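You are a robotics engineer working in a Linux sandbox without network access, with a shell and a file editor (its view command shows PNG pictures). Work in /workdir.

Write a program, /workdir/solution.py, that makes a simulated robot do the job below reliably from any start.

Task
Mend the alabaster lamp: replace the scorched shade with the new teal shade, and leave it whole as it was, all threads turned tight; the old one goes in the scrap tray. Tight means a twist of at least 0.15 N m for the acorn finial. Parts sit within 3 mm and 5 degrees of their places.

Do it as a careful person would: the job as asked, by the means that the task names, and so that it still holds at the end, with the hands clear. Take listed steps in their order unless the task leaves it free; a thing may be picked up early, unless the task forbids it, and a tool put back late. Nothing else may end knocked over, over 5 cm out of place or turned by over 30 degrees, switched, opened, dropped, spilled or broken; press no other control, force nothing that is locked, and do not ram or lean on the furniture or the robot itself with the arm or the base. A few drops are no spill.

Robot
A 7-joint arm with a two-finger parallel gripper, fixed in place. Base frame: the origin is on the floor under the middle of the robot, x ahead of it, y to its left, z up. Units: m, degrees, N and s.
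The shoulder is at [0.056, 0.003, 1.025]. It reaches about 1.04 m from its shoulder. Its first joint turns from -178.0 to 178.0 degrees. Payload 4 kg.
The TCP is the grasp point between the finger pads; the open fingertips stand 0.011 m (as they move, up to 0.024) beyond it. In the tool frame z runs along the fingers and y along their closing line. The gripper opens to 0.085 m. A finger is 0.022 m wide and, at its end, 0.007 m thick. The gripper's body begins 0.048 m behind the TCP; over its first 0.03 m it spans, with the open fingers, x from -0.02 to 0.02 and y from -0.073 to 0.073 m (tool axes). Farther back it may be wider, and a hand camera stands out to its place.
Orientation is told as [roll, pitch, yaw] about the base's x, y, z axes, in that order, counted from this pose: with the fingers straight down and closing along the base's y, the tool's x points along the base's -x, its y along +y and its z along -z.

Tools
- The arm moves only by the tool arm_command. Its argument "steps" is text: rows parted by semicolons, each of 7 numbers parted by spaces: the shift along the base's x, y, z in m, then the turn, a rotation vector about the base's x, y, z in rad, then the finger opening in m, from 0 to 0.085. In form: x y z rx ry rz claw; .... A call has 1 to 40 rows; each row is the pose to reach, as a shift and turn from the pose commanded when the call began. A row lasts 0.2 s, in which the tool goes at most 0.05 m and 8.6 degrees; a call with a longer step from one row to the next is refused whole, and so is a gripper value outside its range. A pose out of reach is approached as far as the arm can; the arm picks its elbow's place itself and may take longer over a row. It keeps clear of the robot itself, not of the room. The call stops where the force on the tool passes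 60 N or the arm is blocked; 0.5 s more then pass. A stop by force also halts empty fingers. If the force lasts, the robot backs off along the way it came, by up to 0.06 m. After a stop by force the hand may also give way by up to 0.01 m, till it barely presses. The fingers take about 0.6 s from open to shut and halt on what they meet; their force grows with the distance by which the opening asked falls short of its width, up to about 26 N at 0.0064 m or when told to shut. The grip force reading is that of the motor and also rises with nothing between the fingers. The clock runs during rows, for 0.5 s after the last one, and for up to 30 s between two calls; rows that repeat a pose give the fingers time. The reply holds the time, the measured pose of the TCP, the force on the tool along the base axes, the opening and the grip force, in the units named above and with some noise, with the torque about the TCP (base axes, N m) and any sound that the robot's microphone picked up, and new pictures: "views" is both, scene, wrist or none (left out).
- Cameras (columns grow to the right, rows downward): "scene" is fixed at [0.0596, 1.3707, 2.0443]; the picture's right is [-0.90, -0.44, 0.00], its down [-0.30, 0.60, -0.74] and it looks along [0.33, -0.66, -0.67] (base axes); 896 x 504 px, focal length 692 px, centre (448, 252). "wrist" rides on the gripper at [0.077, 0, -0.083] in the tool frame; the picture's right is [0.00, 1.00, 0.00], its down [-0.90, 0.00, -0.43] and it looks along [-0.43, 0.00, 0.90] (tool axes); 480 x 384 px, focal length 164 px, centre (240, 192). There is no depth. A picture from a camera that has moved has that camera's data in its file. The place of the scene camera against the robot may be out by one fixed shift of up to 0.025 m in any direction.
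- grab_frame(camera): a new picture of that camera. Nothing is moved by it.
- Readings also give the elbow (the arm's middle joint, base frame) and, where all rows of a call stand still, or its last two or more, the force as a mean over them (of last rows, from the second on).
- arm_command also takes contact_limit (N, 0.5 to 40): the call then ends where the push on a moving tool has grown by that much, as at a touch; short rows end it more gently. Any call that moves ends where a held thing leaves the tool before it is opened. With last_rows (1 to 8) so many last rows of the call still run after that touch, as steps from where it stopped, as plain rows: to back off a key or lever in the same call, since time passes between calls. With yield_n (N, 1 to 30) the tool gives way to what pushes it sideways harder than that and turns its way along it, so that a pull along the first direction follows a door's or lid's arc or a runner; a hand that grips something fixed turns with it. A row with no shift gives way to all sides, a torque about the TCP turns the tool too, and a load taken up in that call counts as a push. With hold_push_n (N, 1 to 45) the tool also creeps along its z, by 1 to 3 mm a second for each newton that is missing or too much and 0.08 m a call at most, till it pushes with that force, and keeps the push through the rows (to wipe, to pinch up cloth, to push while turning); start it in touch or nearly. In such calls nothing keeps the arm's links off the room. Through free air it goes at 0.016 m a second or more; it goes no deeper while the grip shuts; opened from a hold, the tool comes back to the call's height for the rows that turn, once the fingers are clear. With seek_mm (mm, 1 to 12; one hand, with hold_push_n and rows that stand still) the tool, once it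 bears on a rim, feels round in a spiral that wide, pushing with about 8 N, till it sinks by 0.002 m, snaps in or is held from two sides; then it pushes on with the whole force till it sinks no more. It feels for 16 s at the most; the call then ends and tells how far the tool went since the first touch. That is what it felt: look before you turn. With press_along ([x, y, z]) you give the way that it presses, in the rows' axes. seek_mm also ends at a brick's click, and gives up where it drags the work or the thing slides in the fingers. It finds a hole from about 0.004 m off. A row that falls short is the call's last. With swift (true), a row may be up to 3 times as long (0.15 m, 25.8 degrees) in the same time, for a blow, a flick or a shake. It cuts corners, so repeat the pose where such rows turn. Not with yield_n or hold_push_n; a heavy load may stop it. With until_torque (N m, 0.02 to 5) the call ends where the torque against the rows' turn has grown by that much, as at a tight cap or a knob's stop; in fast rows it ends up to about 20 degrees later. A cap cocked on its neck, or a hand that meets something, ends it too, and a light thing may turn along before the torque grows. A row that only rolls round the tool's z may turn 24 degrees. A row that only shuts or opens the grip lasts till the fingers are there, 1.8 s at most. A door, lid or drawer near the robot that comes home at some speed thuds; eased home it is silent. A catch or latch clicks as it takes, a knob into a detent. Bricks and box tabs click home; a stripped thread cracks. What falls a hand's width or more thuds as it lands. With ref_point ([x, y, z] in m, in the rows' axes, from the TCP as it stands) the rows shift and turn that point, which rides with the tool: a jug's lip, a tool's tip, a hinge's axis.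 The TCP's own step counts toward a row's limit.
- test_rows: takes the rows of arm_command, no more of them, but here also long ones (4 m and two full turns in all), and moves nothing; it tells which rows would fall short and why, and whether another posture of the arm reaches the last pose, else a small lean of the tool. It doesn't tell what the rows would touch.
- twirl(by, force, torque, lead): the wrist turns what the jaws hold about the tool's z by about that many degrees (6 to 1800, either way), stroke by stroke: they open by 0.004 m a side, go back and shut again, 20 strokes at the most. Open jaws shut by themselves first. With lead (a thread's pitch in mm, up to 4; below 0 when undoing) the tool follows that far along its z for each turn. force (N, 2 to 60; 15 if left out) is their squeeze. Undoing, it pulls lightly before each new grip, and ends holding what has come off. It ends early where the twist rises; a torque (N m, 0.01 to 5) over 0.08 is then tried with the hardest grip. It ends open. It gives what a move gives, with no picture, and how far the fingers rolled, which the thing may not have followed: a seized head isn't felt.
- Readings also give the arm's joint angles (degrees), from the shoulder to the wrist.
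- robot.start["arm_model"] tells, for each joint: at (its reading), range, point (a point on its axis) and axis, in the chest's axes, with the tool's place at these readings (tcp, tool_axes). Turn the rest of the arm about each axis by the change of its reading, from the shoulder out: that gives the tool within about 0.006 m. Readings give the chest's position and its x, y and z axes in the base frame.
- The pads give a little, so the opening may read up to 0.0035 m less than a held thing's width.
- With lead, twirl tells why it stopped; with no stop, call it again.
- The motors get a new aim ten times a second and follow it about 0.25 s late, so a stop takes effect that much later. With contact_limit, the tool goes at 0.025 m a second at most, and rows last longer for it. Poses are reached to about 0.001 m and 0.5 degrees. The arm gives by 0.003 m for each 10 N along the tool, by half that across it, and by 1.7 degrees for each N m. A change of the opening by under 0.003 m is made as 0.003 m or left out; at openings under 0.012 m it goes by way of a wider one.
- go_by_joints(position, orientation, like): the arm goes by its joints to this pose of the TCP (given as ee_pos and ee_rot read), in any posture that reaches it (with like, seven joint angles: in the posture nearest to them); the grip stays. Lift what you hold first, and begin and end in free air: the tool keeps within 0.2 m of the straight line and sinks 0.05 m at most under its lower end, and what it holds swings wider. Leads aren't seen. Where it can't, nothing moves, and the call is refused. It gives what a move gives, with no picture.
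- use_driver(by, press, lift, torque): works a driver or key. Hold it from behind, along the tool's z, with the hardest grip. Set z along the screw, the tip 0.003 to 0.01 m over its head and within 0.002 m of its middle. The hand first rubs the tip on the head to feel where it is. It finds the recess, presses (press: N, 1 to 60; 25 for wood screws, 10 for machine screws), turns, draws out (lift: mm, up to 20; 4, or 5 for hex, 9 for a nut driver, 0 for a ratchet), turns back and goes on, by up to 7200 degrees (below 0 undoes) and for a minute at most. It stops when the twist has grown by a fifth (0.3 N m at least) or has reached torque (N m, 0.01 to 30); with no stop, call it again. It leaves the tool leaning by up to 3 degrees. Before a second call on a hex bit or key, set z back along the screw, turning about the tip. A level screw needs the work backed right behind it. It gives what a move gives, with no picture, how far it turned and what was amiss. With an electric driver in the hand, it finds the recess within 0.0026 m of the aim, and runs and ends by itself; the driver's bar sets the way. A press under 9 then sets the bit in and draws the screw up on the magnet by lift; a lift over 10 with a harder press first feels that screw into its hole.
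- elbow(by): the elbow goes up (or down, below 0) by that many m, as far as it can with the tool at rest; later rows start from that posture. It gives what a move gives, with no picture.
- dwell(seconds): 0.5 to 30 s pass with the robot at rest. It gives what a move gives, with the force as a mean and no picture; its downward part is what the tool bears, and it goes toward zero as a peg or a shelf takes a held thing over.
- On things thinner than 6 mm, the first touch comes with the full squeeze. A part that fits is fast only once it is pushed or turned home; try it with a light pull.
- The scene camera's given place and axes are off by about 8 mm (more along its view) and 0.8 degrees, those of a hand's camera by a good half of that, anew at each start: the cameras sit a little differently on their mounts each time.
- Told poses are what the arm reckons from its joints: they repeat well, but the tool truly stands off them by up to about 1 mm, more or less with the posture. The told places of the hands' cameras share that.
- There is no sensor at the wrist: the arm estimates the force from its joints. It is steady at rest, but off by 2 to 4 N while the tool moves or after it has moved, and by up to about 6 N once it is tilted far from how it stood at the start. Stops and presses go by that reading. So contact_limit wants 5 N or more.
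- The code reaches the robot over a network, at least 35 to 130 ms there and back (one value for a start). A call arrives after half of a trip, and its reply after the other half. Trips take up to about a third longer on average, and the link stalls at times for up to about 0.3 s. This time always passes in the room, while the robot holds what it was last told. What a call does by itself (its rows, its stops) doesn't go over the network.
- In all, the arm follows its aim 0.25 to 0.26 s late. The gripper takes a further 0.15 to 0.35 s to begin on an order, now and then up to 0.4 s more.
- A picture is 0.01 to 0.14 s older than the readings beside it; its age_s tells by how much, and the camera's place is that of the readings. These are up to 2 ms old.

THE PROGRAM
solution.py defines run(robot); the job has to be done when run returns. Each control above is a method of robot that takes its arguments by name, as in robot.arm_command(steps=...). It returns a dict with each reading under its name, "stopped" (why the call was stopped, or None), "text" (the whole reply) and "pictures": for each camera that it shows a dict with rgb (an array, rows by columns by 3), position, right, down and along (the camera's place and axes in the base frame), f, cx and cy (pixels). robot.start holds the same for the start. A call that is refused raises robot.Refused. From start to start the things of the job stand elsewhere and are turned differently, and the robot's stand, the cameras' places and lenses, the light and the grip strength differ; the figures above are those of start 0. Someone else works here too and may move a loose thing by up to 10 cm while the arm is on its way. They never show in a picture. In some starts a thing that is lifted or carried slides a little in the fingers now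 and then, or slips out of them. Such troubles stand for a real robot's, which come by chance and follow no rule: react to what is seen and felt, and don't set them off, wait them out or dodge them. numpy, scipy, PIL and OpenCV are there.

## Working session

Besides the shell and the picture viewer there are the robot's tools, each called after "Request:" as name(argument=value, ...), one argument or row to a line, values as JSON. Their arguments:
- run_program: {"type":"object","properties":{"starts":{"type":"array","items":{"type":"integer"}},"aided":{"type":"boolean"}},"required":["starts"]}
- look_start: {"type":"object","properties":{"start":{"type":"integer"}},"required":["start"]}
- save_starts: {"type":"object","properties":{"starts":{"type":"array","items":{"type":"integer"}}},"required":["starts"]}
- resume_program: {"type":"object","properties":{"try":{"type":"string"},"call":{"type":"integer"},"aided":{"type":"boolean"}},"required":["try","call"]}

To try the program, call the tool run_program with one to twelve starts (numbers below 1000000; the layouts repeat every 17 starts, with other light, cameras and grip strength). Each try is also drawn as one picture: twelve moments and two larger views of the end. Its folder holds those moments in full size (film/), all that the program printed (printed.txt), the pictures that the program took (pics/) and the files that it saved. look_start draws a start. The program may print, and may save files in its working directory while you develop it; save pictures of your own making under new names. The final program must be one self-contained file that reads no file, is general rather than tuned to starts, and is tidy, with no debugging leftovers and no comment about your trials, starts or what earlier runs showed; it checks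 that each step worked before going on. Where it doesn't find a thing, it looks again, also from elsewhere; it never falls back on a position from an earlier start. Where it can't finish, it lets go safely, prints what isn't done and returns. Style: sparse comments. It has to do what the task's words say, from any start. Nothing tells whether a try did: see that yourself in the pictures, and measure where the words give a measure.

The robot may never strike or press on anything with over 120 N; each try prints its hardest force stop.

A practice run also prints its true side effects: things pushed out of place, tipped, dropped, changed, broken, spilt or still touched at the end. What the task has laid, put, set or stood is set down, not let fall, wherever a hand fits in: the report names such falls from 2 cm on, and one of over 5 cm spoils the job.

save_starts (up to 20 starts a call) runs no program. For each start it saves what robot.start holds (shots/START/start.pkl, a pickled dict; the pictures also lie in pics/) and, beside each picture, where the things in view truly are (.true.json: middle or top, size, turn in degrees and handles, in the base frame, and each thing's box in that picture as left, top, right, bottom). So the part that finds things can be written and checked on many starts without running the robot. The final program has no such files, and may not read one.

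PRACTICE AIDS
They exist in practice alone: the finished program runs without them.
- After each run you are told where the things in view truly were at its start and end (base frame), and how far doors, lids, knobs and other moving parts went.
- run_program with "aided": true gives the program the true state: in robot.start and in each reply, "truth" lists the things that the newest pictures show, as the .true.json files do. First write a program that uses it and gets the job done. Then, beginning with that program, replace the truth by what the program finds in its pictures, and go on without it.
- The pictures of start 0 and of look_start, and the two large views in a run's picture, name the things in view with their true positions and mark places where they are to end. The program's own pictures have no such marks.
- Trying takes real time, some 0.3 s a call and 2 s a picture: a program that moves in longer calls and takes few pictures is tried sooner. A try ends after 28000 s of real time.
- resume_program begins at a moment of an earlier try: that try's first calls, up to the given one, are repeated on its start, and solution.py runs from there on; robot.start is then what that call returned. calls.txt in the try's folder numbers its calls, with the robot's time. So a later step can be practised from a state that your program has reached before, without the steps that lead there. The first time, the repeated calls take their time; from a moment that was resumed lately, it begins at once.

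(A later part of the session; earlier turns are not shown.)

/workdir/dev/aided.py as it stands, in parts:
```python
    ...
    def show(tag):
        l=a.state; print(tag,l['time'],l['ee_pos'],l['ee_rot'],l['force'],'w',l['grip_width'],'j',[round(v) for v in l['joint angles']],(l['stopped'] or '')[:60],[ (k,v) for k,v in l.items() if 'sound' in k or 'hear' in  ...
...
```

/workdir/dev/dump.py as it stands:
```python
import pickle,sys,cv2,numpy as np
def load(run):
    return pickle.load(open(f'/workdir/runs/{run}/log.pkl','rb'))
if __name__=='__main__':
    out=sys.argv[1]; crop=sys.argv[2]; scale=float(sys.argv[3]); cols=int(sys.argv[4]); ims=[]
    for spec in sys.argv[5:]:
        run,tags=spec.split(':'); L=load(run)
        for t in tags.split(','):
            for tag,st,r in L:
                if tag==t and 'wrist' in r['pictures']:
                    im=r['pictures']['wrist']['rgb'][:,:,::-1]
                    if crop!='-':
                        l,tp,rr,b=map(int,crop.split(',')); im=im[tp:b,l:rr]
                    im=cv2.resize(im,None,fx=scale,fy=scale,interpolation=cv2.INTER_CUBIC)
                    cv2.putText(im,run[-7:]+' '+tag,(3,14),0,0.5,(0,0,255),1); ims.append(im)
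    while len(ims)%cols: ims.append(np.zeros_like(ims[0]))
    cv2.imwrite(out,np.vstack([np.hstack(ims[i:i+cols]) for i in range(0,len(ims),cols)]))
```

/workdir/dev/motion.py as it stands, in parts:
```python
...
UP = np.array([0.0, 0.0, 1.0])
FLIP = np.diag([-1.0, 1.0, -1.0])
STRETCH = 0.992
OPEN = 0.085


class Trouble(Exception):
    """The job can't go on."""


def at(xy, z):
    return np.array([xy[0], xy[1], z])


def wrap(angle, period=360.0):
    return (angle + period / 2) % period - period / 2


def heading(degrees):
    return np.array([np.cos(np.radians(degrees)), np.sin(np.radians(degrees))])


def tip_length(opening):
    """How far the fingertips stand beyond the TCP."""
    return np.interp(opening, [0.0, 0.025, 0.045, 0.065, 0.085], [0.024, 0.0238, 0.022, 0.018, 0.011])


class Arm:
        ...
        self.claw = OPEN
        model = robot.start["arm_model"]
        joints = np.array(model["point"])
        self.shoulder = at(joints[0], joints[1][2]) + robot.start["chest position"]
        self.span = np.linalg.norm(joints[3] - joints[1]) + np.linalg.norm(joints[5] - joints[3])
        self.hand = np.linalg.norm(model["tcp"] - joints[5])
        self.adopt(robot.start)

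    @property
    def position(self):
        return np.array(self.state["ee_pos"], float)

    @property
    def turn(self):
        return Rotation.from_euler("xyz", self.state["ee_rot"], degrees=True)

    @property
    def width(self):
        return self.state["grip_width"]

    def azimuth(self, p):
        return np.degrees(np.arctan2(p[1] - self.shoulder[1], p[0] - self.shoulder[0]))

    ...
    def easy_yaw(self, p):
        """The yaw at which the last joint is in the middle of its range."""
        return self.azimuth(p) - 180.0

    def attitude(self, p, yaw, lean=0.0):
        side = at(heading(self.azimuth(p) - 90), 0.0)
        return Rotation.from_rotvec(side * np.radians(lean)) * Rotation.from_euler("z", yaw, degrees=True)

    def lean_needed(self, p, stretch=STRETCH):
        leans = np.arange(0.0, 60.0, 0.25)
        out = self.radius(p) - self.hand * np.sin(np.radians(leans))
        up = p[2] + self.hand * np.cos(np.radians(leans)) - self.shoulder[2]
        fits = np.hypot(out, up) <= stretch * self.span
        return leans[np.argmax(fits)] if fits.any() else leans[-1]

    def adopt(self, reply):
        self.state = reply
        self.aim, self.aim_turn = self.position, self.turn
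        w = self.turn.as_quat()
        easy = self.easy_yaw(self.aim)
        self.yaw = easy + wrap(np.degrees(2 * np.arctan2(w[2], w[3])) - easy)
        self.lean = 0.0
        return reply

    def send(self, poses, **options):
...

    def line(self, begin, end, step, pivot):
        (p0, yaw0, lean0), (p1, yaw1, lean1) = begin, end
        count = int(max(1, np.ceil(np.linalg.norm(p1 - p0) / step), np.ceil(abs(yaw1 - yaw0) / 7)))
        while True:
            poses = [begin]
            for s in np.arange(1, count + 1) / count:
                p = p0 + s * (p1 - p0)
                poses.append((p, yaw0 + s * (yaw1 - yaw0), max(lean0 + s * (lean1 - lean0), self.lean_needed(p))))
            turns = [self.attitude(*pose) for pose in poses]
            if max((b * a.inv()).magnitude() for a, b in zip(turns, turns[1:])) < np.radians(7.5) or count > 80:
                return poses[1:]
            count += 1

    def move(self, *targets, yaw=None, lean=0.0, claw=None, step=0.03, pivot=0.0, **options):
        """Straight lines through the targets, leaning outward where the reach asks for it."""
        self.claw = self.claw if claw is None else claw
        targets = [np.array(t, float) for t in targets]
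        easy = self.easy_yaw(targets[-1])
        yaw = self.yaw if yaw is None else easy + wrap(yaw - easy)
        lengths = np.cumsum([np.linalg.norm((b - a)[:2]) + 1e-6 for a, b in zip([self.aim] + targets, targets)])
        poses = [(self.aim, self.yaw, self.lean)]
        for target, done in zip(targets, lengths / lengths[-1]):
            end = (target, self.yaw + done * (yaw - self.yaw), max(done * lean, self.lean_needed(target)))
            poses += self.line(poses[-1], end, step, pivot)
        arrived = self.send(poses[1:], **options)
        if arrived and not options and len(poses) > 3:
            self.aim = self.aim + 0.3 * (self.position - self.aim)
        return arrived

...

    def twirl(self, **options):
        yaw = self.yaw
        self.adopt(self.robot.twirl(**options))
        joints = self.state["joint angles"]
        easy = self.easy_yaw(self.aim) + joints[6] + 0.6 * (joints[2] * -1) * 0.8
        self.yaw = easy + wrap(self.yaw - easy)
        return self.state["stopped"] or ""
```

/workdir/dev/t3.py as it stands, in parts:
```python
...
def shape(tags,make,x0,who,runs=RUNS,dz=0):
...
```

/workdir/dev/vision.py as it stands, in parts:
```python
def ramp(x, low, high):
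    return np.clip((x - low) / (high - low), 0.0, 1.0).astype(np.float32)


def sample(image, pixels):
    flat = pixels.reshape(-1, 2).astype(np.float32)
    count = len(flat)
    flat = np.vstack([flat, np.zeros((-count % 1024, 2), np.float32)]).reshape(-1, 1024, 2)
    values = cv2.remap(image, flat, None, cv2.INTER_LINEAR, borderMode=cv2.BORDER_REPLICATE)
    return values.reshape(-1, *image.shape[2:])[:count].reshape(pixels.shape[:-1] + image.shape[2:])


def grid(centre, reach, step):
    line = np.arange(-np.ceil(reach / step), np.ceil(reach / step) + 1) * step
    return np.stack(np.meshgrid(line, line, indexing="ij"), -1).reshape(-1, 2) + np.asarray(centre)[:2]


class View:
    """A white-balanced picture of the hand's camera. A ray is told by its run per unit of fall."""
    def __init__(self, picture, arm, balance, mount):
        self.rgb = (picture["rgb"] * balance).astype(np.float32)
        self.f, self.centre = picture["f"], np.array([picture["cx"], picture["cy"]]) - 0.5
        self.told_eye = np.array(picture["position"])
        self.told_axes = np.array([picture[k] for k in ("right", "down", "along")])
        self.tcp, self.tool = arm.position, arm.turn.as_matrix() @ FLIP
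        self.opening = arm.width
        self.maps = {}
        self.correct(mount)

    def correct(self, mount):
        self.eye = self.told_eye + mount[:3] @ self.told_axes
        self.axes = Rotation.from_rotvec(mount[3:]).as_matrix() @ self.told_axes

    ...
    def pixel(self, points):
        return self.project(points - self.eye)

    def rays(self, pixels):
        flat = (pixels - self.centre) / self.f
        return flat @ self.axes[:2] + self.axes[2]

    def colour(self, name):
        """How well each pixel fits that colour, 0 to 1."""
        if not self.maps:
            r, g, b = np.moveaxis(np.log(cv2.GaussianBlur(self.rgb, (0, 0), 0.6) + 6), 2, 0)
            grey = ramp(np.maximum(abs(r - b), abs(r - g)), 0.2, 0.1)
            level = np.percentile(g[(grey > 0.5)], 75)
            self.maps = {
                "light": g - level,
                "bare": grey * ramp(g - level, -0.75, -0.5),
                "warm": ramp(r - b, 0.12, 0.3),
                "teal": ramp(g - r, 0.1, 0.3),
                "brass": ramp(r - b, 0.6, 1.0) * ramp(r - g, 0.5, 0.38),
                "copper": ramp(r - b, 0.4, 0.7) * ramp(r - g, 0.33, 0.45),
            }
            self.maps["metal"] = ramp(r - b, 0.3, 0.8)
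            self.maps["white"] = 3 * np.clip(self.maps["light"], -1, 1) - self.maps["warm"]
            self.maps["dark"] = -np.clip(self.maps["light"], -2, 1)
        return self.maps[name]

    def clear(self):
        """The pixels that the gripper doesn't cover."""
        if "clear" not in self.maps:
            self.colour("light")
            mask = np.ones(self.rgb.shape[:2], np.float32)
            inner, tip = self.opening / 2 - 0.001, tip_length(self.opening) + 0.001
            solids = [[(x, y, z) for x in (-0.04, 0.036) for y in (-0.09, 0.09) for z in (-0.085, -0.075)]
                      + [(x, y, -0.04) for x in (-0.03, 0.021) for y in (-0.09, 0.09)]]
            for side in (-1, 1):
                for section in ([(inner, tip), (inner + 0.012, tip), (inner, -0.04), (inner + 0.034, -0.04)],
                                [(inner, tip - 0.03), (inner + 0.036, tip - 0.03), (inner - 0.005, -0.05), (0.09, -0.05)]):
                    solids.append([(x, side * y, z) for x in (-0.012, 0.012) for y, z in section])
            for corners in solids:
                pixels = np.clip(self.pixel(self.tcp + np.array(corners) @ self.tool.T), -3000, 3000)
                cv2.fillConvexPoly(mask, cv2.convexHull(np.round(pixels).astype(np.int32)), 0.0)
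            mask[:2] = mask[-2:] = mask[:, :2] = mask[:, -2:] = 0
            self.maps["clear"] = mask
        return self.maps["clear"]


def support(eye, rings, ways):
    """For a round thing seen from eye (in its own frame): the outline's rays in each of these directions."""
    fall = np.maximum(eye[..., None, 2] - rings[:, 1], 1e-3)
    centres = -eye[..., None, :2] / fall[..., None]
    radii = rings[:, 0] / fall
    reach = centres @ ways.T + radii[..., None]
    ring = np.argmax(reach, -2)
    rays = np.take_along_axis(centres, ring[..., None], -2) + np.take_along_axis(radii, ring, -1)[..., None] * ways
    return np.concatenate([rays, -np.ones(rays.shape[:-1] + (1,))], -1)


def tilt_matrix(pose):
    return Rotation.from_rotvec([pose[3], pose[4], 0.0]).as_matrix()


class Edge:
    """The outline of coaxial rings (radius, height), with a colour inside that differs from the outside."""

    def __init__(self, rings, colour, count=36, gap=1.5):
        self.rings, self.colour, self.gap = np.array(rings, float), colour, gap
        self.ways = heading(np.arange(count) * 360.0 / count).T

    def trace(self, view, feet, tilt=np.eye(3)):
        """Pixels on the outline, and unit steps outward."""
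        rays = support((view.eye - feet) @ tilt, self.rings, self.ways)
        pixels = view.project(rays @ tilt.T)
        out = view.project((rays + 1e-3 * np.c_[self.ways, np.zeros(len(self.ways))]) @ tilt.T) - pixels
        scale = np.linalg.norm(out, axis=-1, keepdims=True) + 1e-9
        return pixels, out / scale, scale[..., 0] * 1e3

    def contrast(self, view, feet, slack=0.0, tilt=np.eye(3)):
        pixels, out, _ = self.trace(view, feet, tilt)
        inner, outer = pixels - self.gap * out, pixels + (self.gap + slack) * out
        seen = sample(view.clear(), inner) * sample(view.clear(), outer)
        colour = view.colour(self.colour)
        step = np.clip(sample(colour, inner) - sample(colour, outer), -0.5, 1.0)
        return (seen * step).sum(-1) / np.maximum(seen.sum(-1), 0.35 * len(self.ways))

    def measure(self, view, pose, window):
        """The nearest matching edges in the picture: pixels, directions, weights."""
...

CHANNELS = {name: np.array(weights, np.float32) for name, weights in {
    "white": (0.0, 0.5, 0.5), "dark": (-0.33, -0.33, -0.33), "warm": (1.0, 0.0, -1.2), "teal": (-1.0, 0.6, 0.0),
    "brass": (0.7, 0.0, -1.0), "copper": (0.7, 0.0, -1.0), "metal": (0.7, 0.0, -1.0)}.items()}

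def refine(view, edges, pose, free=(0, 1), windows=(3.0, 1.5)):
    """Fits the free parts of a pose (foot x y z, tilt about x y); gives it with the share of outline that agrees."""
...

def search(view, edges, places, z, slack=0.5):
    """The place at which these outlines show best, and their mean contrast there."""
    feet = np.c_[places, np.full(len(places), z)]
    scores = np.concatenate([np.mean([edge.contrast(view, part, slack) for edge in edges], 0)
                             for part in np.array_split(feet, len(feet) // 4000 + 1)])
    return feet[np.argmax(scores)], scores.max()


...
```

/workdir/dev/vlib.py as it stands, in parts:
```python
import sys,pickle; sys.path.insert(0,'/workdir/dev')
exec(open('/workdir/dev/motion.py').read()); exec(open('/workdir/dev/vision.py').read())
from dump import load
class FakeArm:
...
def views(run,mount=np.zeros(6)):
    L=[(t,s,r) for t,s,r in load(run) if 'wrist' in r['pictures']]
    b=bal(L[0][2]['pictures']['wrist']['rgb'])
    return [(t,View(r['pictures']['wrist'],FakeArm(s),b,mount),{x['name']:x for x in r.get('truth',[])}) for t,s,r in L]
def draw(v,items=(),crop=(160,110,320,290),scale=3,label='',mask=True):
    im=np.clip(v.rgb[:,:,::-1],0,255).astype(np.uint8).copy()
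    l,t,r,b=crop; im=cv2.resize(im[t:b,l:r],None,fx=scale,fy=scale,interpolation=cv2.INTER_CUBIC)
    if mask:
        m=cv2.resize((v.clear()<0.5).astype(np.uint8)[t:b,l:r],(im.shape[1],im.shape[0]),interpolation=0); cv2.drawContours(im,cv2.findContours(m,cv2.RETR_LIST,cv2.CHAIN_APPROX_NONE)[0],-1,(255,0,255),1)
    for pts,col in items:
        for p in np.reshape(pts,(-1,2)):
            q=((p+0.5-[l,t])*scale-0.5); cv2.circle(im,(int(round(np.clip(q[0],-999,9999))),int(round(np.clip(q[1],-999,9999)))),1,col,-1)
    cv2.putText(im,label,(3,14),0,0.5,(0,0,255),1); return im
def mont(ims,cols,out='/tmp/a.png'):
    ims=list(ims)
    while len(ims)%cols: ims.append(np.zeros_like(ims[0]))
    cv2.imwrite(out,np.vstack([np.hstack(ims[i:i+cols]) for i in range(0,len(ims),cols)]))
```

```bash
cd /workdir/dev; python3 - <<'E'
import re
s=open('motion.py').read()
s=s.replace('''class Trouble(Exception):
    """The job can't go on."""
''','''class Trouble(Exception):
    """The job can't go on."""


class Setback(Trouble):
    """A step went wrong and can be begun again."""
''')
s=s.replace("def line(self, begin, end, step, pivot):","def line(self, begin, end, step):").replace("step=0.03, pivot=0.0, ","step=0.03, ").replace("end, step, pivot)","end, step)")
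s=s.replace('''        easy = self.easy_yaw(self.aim)
        self.yaw = easy + wrap(np.degrees(2 * np.arctan2(w[2], w[3])) - easy)
''','''        rough = self.easy_yaw(self.aim) + reply["joint angles"][6]
        self.yaw = rough + wrap(np.degrees(2 * np.arctan2(w[2], w[3])) - rough)
''')
s=s[:s.index("    def twirl(self")]+'''    def twirl(self, **options):
        self.adopt(self.robot.twirl(**options))
        return self.state["stopped"] or ""
'''
s=s.replace('''        self.lean = 0.0
        return reply
''','''        self.lean = 0.0
''')
s=s.replace('''    def azimuth(self, p):''','''    @property
    def lost_hold(self):
        return "left the tool" in (self.state["stopped"] or "")

    def azimuth(self, p):''')
s=s.replace('''    def lean_needed(''','''    def axes(self, p, yaw, lean=0.0):
        return self.attitude(p, yaw, lean).as_matrix() @ FLIP

    def lean_needed(''')
open('motion.py','w').write(s)

s=open('vision.py').read()
s=s.replace('''            self.maps["dark"] =''','''            self.maps["solid"] = 1 - self.maps["bare"]
            self.maps["cool"] = 1 - self.maps["warm"]
            self.maps["dark"] =''')
s=s.replace('''"teal": (-1.0, 0.6, 0.0),
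''','''"cool": (-1.0, 0.0, 1.2),
    "solid": (-0.33, -0.33, -0.33), ''').replace('-0.33),     "brass"','-0.33), "brass"')
a=s.index("    def clear(self):"); b=s.index("def support(")
s=s[:a]+'''    def hide(self, points):
        """Leaves out of all searches what these points span."""
        depth = (points - self.eye) @ self.axes[2]
        if np.sum(depth > 0.005) > 2:
            pixels = np.clip(self.pixel(points[depth > 0.005]), -5000, 5000)
            cv2.fillConvexPoly(self.clear, cv2.convexHull(np.round(pixels).astype(np.int32)), 0.0)

    def hide_round(self, rings, foot, margin=0.002):
        ways = heading(np.arange(0, 360, 15)).T
        self.hide(np.array([foot + at((r + margin) * way, z) for r, z in rings for way in ways]))

    def hide_gripper(self, arm):
        inner, tip = arm.width / 2 - 0.0005, tip_length(arm.width)
        solids = [[(x, y, -0.08) for x in (-0.04, 0.036) for y in (-0.09, 0.09)]
                  + [(x, y, -0.04) for x in (-0.03, 0.021) for y in (-0.09, 0.09)]]
        for section in ([(inner, tip), (inner + 0.011, tip), (inner, -0.04), (inner + 0.034, -0.04)],
                        [(inner, tip - 0.03), (inner + 0.036, tip - 0.03), (inner - 0.005, -0.05), (0.09, -0.05)]):
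            solids += [[(x, side * y, z) for x in (-0.0115, 0.0115) for y, z in section] for side in (-1, 1)]
        for corners in solids:
            self.hide(arm.position + np.array(corners) @ (arm.turn.as_matrix() @ FLIP).T)


'''+s[b:]
s=s.replace('''        self.tcp, self.tool = arm.position, arm.turn.as_matrix() @ FLIP
        self.opening = arm.width
        self.maps = {}
        self.correct(mount)
''','''        self.maps = {}
        self.clear = np.pad(np.ones(np.array(self.rgb.shape[:2]) - 4, np.float32), 2)
        self.correct(mount)
        self.hide_gripper(arm)
''').replace("view.clear()","view.clear")
a=s.index("def search(")
s=s[:a]+'''def search(view, edges, centre, reach, allowed=None):
    """The foot near centre at which these outlines show best, and the contrast of each there."""
    step = 1.5 * (view.eye[2] - centre[2]) / view.f
    for last in (False, True):
        places = grid(centre, reach, step)
        feet = np.c_[places, np.full(len(places), centre[2])]
        feet = feet[allowed(places)] if allowed else feet
        if not len(feet):
            return centre, np.zeros(len(edges))
        scores = np.hstack([[edge.contrast(view, chunk, 0.0 if last else 0.7) for edge in edges]
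                            for chunk in np.array_split(feet, len(feet) // 4000 + 1)])
        best = np.argmax(np.sqrt(np.maximum(scores, 0)).sum(0))
        centre, reach, step = feet[best], step, step / 3
    return centre, scores[:, best]


def calibrate(views, poses, edge, foot, height_known):
    """Finds how the camera really sits on the hand from views of one outline; gives that, the foot and the misfit."""
    marks = [edge.measure(view, pose, 1.5) for view, pose in zip(views, poses)]
    spread = np.r_[[0.005] * 3, [0.008] * 3, 1.0, 1.0, 1e-5 if height_known else 1.0, [0.0003] * 3 * len(views)]

    def misfit(x):
        parts = []
        for view, mark, play in zip(views, marks, x[9:].reshape(-1, 3)):
            view.correct(x[:6])
            parts.append(edge.misfit(view, np.r_[foot + x[6:9] + play, 0, 0], mark))
        return np.concatenate(parts)

    x, weights = np.zeros(len(spread)), 1.0
    for scale in (1.0, 0.5, 0.3, 0.3):
        x = least_squares(lambda y: np.r_[weights * misfit(y), 0.3 * y / spread], x, x_scale=np.minimum(spread, 0.005)).x
        weights = 1 / np.hypot(1, misfit(x) / scale)
    return x[:6], foot + x[6:9], np.median(abs(misfit(x)))


def spoke_heading(view, pose):
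    """The heading of one of a shade's three spokes, and how clearly they show."""
    angles = np.arange(0.0, 360.0, 1.0)
    along, across = heading(angles).T[:, None], heading(angles + 90).T[:, None]
    radii = np.arange(0.016, 0.047, 0.002)[:, None]
    values, seen = [], 1.0
    for side in (0.0, -0.005, 0.005):
        flat = radii * along + side * across
        pixels = view.pixel(pose[:3] + np.dstack([flat, np.full(flat.shape[:2], SPOKE_HEIGHT)]) @ tilt_matrix(pose).T)
        values.append(sample(view.rgb, pixels) @ CHANNELS["brass"])
        seen = seen * sample(view.clear, pixels)
    ridge = np.clip(values[0] - np.maximum(values[1], values[2]), 0, 60) * seen
    scores = ridge.reshape(3, 120, -1).sum((0, 2)) / np.maximum(seen.reshape(3, 120, -1).sum((0, 2)), 16)
    near = np.arange(-4, 5) + np.argmax(scores)
    return np.average(near, weights=scores[near % 120] ** 2 + 1e-9), scores.max()


def find_lamp(view):
    """The foot of the diffuser disc: a white plate on a beige shade, with metal in its middle."""
    metal = (view.colour("metal") * view.clear > 0.6).astype(np.uint8)
    _, _, stats, middles = cv2.connectedComponentsWithStats(metal)
    best, found = 0.45, None
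    for size, middle in zip(stats[1:, cv2.CC_STAT_AREA], middles[1:]):
        ray = view.rays(middle)
        if not 15 < size < 1500 or ray[2] > -0.5:
            continue
        for fall in np.geomspace(0.2, 0.6, 20):
            foot, scores = search(view, LAMP_TOP, view.eye + ray * fall / -ray[2] - 0.025 * UP, 0.008)
            if scores.min() > best:
                best, found = scores.min(), foot
    return None if found is None else refine(view, [PLATE], found, free=(0, 1, 2))[0][:3]


def tray_rim(centre, turn, half=TRAY_HALF):
    side = np.c_[np.linspace(-half, half, 10)[:-1] + half / 9, np.full(9, half)]
    corners = [np.array([heading(turn + k), heading(turn + k + 90)]) for k in (0, 90, 180, 270)]
    return np.asarray(centre)[..., None, :2] + np.vstack([side @ corner for corner in corners])


def find_tray(view, table, centre, reach):
    """The middle and turn of a dark-rimmed grey square on the bare table, or None."""
    def read(name, places, turn, half, height):
        flat = tray_rim(places, turn, half)
        pixels = view.pixel(np.dstack([flat, np.full(flat.shape[:2], table + height)]))
        return sample(view.colour(name), pixels), sample(view.clear, pixels)

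    turns, step = np.arange(0.0, 90.0, 10.0), 0.012
    for _ in range(3):
        places, scores = grid(centre, reach, step), []
        for turn in turns:
            (rim, seen), (outside, also) = read("light", places, turn, TRAY_HALF, 0.027), read("light", places, turn, 0.145, 0.015)
            grey = read("cool", places, turn, TRAY_HALF, 0.027)[0] * read("bare", places, turn, 0.145, 0.015)[0]
            scores.append((np.clip(outside - rim, -0.2, 0.6) * grey * seen * also).sum(1) / np.maximum((seen * also).sum(1), 18))
        turn, place = np.unravel_index(np.argmax(scores), (len(turns), len(places)))
        centre, turn = places[place], turns[turn]
        turns, reach, step = turn + np.arange(-2, 3) * (turns[1] - turns[0]) / 3, step, step / 3
    return (centre, turn) if np.max(scores) > 0.25 else None
'''
open('vision.py','w').write(s)
E
cat > parts.py <<'E'


class Part:
    """Heights count from the part's foot; seat is that foot's height over the table when it is on the lamp."""

    def __init__(self, name, rings, edges, least, seat, grip, opening, widths, aside):
        self.name, self.rings, self.edges, self.least = name, np.array(rings), edges, np.array(least)
        self.seat, self.grip, self.opening, self.widths, self.aside = seat, grip, opening, widths, aside
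        self.radius, self.height = self.rings.max(0)
        self.spoked = self.radius > 0.06


SHADE_RINGS = [(0.0825, 0.0), (0.0553, 0.094), (0.0113, 0.104)]
PLATE = Edge([(0.049, 0.0), (0.049, 0.003)], "white", 72)
LAMP_TOP = [PLATE, Edge([(0.0825, -0.104), (0.0553, -0.012)], "solid"), Edge([(0.0167, 0.012), (0.0125, 0.036)], "metal", 18)]
SKIRT = Edge(SHADE_RINGS[:2], "solid", 48)
HUB = Edge([(0.0113, 0.094), (0.0113, 0.104)], "brass")
BORE = Edge([(0.0035, 0.104)], "dark", 16)
RIM = [Edge([(0.0553, 0.092), (0.0553, 0.094)], "warm", 48), Edge([(0.0513, 0.0925)], "cool", 48)]
SADDLE = Edge([(0.0115, 0.178), (0.0115, 0.18)], "brass")

FINIAL = Part("acorn finial", [(0.013, 0.0), (0.013, 0.014), (0.002, 0.03)], [Edge([(0.0125, 0.0), (0.0125, 0.0138)], "brass")],
              [0.45], seat=0.212, grip=0.0255, opening=0.04, widths=(0.022, 0.03), aside=0.025)
ROSETTE = Part("copper rosette", [(0.017, 0.0), (0.017, 0.01)], [Edge([(0.0167, 0.0), (0.0167, 0.0063)], "copper")],
               [0.45], seat=0.202, grip=0.025, opening=0.046, widths=(0.028, 0.037), aside=0.025)
DISC = Part("diffuser disc", [(0.049, 0.0), (0.049, 0.003), (0.011, 0.012)], [PLATE, Edge([(0.0035, 0.012)], "dark", 16)],
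            [0.1, 0.25], seat=0.19, grip=0.0275, opening=0.038, widths=(0.018, 0.025), aside=0.07)
OLD = Part("scorched shade", SHADE_RINGS, [SKIRT, HUB],
           [0.3, 0.35], seat=0.086, grip=0.094, opening=0.018, widths=(0.0015, 0.007), aside=0.0)
NEW = Part("teal shade", SHADE_RINGS, [SKIRT, HUB],
           [0.3, 0.35], seat=0.086, grip=0.094, opening=0.018, widths=(0.0015, 0.007), aside=0.01)
E
sed -i 's/^OPEN = 0.085/OPEN = 0.085\nSTUD_TOP = 0.22\nSPOKE_HEIGHT = 0.095\nTRAY_HALF = 0.111/' motion.py
python3 - <<'E'
s=open('vlib.py').read()
s=s.replace("exec(open('/workdir/dev/vision.py').read())","exec(open('/workdir/dev/vision.py').read()); exec(open('/workdir/dev/parts.py').read())").replace("v.clear()","v.clear")
s=s.replace("    return [(t,View(r['pictures']['wrist'],FakeArm(s),b,mount),","    return [(t,mk(r['pictures']['wrist'],s,b,mount),")
s+='''
def mk(pic,st,b,mount):
    a=FakeArm(st); v=View(pic,a,b,mount); v.tcp=a.position; v.tool=a.turn.as_matrix()@FLIP; return v
'''
open('vlib.py','w').write(s)
E
cat > t6.py <<'E'
from vlib import *
import time
RUNS=['012_start6','012_start2','012_start15','012_start10']
mounts=pickle.load(open('mounts.pkl','rb'))
for run in RUNS:
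    t0=time.time(); V=views(run); t,v,T=V[0]; L=np.array(V[1][2]['acorn finial']['centre'][:2])
    print(run,'lamp',np.round((find_lamp(v)-at(L,0.93))*1000),round(time.time()-t0,1),end=' '); t0=time.time()
    V=views(run,mounts[run]); t,v,T=V[0]
    tr=find_tray(v,0.74,[0.6,0.05],0.5); print('tray',np.round((tr[0]-L-[-0.02,-0.32])*1000),round(tr[1]),round(time.time()-t0,1),end=' '); t0=time.time()
    f,s=search(v,NEW.edges,np.array([0.6,0.1,0.74]),0.55); print('teal',np.round((f[:2]-T['new teal shade']['centre'][:2])*1000),s.round(2),round(time.time()-t0,1))
    out=[]
    for t,v,T in V:
        for P,tags in ((FINIAL,('finial_parked','finial_table')),(ROSETTE,('rosette_parked','rosette_table','rosette_on')),(DISC,('disc_parked','disc_table')),(NEW,('teal_pre','teal_on')),(OLD,('scorched_on','scorched_set'))):
            k=[x for n,x in T.items() if P.name in n and 'centre' in x]
            if t in tags and k and k[0]['tilt']<2:
                c=np.array(k[0]['centre'])-[0,0,P.height/2]; f,s=search(v,P.edges,c+[0.03,-0.02,0],0.12); p,q=refine(v,P.edges,f)
                out.append(f"{t[:3]}{t[-5:]} {np.round((p[:2]-c[:2])*1000,1).tolist()} {s.round(2).tolist()} q{q:.1f}"+(f" sp{wrap(spoke_heading(v,p)[0]-k[0]['yaw'],120):.1f}/{spoke_heading(v,p)[1]:.0f}" if P.spoked else ''))
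    print('   ','; '.join(out))
E
python3 t6.py
```

```text
012_start6 lamp [ 1.  3. 16.] 0.6 tray [-5.  9.] 0 0.8 teal [-4. -2.] [0.9  0.11] 0.6
    finarked [0.3, 2.2] [0.4300000071525574] q0.9; roste_on [0.5, 0.7] [0.6100000143051147] q0.8; rosarked [1.1, 0.3] [0.800000011920929] q0.9; disarked [0.2, 1.3] [0.7699999809265137, 0.9800000190734863] q0.7; scoed_on [0.3, 1.7] [0.7799999713897705, 0.46000000834465027] q0.5 sp-0.0/33; scod_set [-1.2, 0.2] [0.46000000834465027, 0.6499999761581421] q0.5 sp-0.8/33; teal_pre [-0.9, 0.8] [0.5600000023841858, 0.5699999928474426] q0.6 sp0.4/36; teaal_on [-0.7, 0.6] [0.9100000262260437, 0.4399999976158142] q0.5 sp-0.2/41; distable [0.2, 1.2] [0.7900000214576721, 0.949999988079071] q0.6; distable [0.1, 1.4] [0.699999988079071, 0.8999999761581421] q0.4; rostable [0.8, -0.1] [0.7799999713897705] q0.9; rostable [0.7, 0.4] [0.7699999809265137] q0.9; roste_on [0.8, 1.2] [0.5899999737739563] q0.7; fintable [0.2, 2.1] [0.4399999976158142] q0.8; fintable [0.4, 1.5] [0.3799999952316284] q0.8
012_start2 lamp [-6.  0. 10.] 0.5 tray [-1.  0.] 0 0.6 teal [-4. -4.] [0.95 0.76] 0.5
    finarked [0.5, -0.2] [0.4099999964237213] q0.9; roste_on [0.6, -1.4] [0.46000000834465027] q0.7; rosarked [0.8, -1.7] [0.5600000023841858] q0.8; disarked [-0.0, -0.6] [0.6700000166893005, 0.6399999856948853] q0.6; scoed_on [1.0, -0.8] [0.7699999809265137, 0.30000001192092896] q0.5 sp0.5/33; scod_set [-0.6, -1.6] [0.41999998688697815, 0.699999988079071] q0.5 sp-0.1/36; teal_pre [-0.0, 0.4] [0.7900000214576721, 0.3400000035762787] q0.6 sp-0.0/47; teal_pre [-0.8, -0.0] [0.5299999713897705, 0.4000000059604645] q0.4 sp-0.4/45; teaal_on [-0.4, -0.8] [0.9900000095367432, 0.4399999976158142] q0.5 sp-0.2/39; distable [0.0, -0.5] [0.6800000071525574, 0.6600000262260437] q0.6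; distable [0.2, -0.5] [0.6000000238418579, 0.7300000190734863] q0.5; rostable [0.7, -1.3] [0.5199999809265137] q0.7; rostable [-0.2, -1.2] [0.5099999904632568] q0.7; roste_on [0.7, -1.2] [0.4699999988079071] q0.7; fintable [0.2, -0.3] [0.4099999964237213] q0.9; fintable [-0.0, -0.6] [0.3700000047683716] q0.8
012_start15 lamp [-7.  3.  5.] 0.4 tray [-0.  8.] 0 0.7 teal [-2. -2.] [0.92 0.44] 0.6
    finarked [0.7, 2.0] [0.4300000071525574] q0.9; roste_on [0.1, 0.5] [0.4699999988079071] q0.7; rosarked [0.1, 0.2] [0.6399999856948853] q0.7; disarked [0.2, 0.8] [0.7300000190734863, 0.7300000190734863] q0.6; scoed_on [0.1, 0.4] [0.8399999737739563, 0.3199999928474426] q0.5 sp0.2/32; teal_pre [-0.3, -1.0] [0.8799999952316284, 0.75] q0.6 sp1.0/49; teaal_on [-0.2, 1.2] [0.23999999463558197, 0.5099999904632568] q0.3 sp0.8/40; distable [-0.1, 1.0] [0.699999988079071, 0.6700000166893005] q0.6; distable [-0.1, 0.9] [0.6600000262260437, 0.75] q0.5; rostable [-0.2, 0.3] [0.5899999737739563] q0.8; rostable [-0.4, 0.7] [0.550000011920929] q0.9
012_start10 lamp [-4. -6. 12.] 0.5 tray [-5.  5.] 0 0.6 teal [ 3. -2.] [0.9  0.34] 0.6
    finarked [1.2, 2.2] [0.44999998807907104] q0.8; roste_on [0.3, 0.5] [0.6299999952316284] q0.8; rosarked [0.6, 0.1] [0.8399999737739563] q0.9; disarked [-0.0, 0.9] [0.8399999737739563, 1.0] q0.6; scoed_on [0.1, 0.9] [0.7400000095367432, 0.5099999904632568] q0.4 sp0.0/36; teal_pre [-0.8, 0.5] [0.9399999976158142, 0.6100000143051147] q0.6 sp-0.1/50; distable [0.2, 0.7] [0.8299999833106995, 1.0] q0.6; distable [0.1, 0.7] [0.7799999713897705, 0.9399999976158142] q0.5; rostable [0.6, -0.2] [0.8299999833106995] q0.9; rostable [-0.0, 0.5] [0.7799999713897705] q0.9; fintable [0.7, 1.9] [0.4399999976158142] q0.8; fintable [0.4, 1.6] [0.4099999964237213] q0.8
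```

```bash
cd /workdir/dev; python3 - <<'E'
s=open('vision.py').read()
s=s.replace('''    def __init__(self, rings, colour, count=36, gap=1.5):
        self.rings, self.colour, self.gap = np.array(rings, float), colour, gap
''','''    def __init__(self, rings, colour, count=36):
        self.rings, self.colour = np.array(rings, float), colour
''')
s=s.replace('''    def contrast(self, view, feet, slack=0.0, tilt=np.eye(3)):
        pixels, out, _ = self.trace(view, feet, tilt)
        inner, outer = pixels - self.gap * out, pixels + (self.gap + slack) * out
''','''    def contrast(self, view, feet, slack):
        pixels, out, scale = self.trace(view, feet)
        size = scale * self.rings[:, 0].max() / (view.eye[2] - feet[:, 2:] - self.rings[0, 1])
        depth = np.minimum(2.5 if self.colour in ("brass", "copper", "metal") else 1.5, 0.7 * size)
        inner, outer = pixels - depth[..., None] * out, pixels + (1.5 + slack) * out
''')
s=s.replace('"brass": ramp(r - b, 0.6, 1.0)','"brass": ramp(r - b, 0.5, 0.85)').replace('ramp(r - g, 0.33, 0.45)','ramp(r - g, 0.32, 0.42)')
s=s.replace('''CHANNELS = {''','''class Wall:
    """The colour of a shade's wall."""

    def __init__(self, colour):
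        self.colour = colour
        self.points = np.array([at(r * heading(a), z) for a in range(0, 360, 20) for r, z in ((0.076, 0.02), (0.066, 0.055))])

    def contrast(self, view, feet, slack):
        pixels = view.pixel(feet[:, None] + self.points)
        seen = sample(view.clear, pixels)
        return (seen * sample(view.colour(self.colour), pixels)).sum(-1) / np.maximum(seen.sum(-1), 12)


CHANNELS = {''')
open('vision.py','w').write(s)
s=open('parts.py').read()
s=s.replace('''        self.name, self.rings, self.edges, self.least = name, np.array(rings), edges, np.array(least)
''','''        self.name, self.rings, self.cues, self.least = name, np.array(rings), cues, np.array(least)
        self.edges = [cue for cue in cues if isinstance(cue, Edge)]
''').replace("name, rings, edges, least,","name, rings, cues, least,")
s=s.replace('''"scorched shade", SHADE_RINGS, [SKIRT, HUB],
           [0.3, 0.35]''','''"scorched shade", SHADE_RINGS, [SKIRT, HUB, Wall("warm")],
           [0.2, 0.25, 0.4]''').replace('''"teal shade", SHADE_RINGS, [SKIRT, HUB],
           [0.3, 0.35]''','''"teal shade", SHADE_RINGS, [SKIRT, HUB, Wall("teal")],
           [0.2, 0.25, 0.25]''')
open('parts.py','w').write(s)
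E
cat > t7.py <<'E'
from vlib import *
RUNS=['012_start6','012_start2','012_start15','012_start10']
mounts=pickle.load(open('mounts.pkl','rb'))
ims=[]
for run in RUNS:
    V=views(run,mounts[run]); L=np.array(V[1][2]['acorn finial']['centre'][:2]); D=[]
    for t,v,T in V:
        if t=='cal' or (t=='tight' and run in RUNS[:2]):
            p,q=refine(v,[PLATE],at(L,0.93)); p[2]=0.952; D.append((v,p))
    x=np.array([0.0125,0.012,0.03]); make=lambda x:Edge([(x[0],0),(x[0],x[1]),(0.002,x[2])],'brass',72)
    for w in (2,1.5):
        marks=[make(x).measure(v,p,w) for v,p in D]
        marks=[tuple(a[(m[1]@v.tool[:2,0])<-0.3] for a in m) for m,(v,p) in zip(marks,D)]
        f=least_squares(lambda y:np.concatenate([make(y).misfit(v,p,m) for (v,p),m in zip(D,marks)]),x,loss='cauchy',f_scale=0.3,x_scale=1e-3); x=f.x
    print(run,np.round(x*1000,1),np.median(abs(f.fun)).round(2))
    t,v,T=V[0]; f,s=search(v,NEW.cues,np.array([0.6,0.1,0.74]),0.55); out=[f'survey {s.round(2)}']
    for t,v,T in V:
        for P,tags in ((FINIAL,('finial_parked',)),(ROSETTE,('rosette_parked',)),(DISC,('disc_parked',)),(NEW,('teal_pre','teal_on')),(OLD,('scorched_on','scorched_set'))):
            k=[x for n,x in T.items() if P.name in n and 'centre' in x]
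            if t in tags and k and k[0]['tilt']<2:
                c=np.array(k[0]['centre'])-[0,0,P.height/2]; f,s=search(v,P.cues,c,0.02); f2,s2=search(v,P.cues,c,0.25,lambda p:np.linalg.norm(p-c[:2],axis=1)>P.radius+0.01)
                out.append(f"{t[:3]}{t[-3:]} {s.round(2)}/{s2.round(2)}")
        if t in('finial_held','stud') and run in RUNS[:2] and len(ims)<8:
            c=np.array(T['acorn finial']['centre'])-[0,0,0.015] if t!='stud' else at(L,0.74); e=make([0.0125,0.012,0.03]) if t!='stud' else SADDLE
            p,q=refine(v,[e],c); ims.append(draw(v,[(e.trace(v,p[:3])[0],(0,255,0)),(e.measure(v,p,1.5)[0],(0,0,255))],crop=(215,197,265,247) if t!='stud' else (215,165,265,215),scale=8,label=t))
    print('   ','; '.join(out))
mont(ims,4)
E
python3 t7.py
```

```text
012_start6 [12.3 14.8 28.2] 0.1
    survey [0.97 0.47 0.7 ]; finked [0.66]/[0.22]; rosked [1.]/[0.01]; disked [0.76 0.98]/[0.15 0.25]; sco_on [0.78 0.88 0.97]/[0.13 0.09 0.62]; scoset [0.46 0.85 0.97]/[0.   0.45 0.41]; teapre [0.62 0.63 0.77]/[0.06 0.   0.34]; tea_on [0.94 0.85 0.77]/[0.13 0.4  0.  ]
012_start2 [11.9 14.8 21.9] 0.16
    survey [0.95 0.87 0.69]; finked [0.57]/[0.23]; rosked [0.99]/[0.01]; disked [0.69 0.63]/[0.12 0.19]; sco_on [0.78 0.76 0.93]/[0.15 0.07 0.55]; scoset [0.46 0.77 0.96]/[0.02 0.21 0.19]; teapre [0.58 0.74 0.66]/[0.12 0.   0.33]; teapre [0.73 0.41 0.78]/[0.06 0.   0.35]; tea_on [0.97 0.88 0.75]/[0.06 0.52 0.  ]
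012_start15 [12.  15.  27.4] 0.1
    survey [0.92 0.72 0.66]; finked [0.65]/[0.1]; rosked [1.]/[-0.03]; disked [0.73 0.74]/[0.18 0.24]; sco_on [0.8  0.85 0.96]/[0.13 0.12 0.83]; teapre [0.96 0.8  0.88]/[0.15 0.   0.38]; tea_on [0.69 0.3  0.84]/[0.31 0.   0.25]
012_start10 [12.6 14.5 26.2] 0.1
    survey [0.95 0.48 0.75]; finked [0.71]/[0.17]; rosked [0.99]/[0.02]; disked [0.83 1.  ]/[0.07 0.81]; sco_on [0.74 0.87 0.97]/[0.11 0.15 0.46]; teapre [0.96 0.84 0.89]/[0.14 0.   0.29]
```

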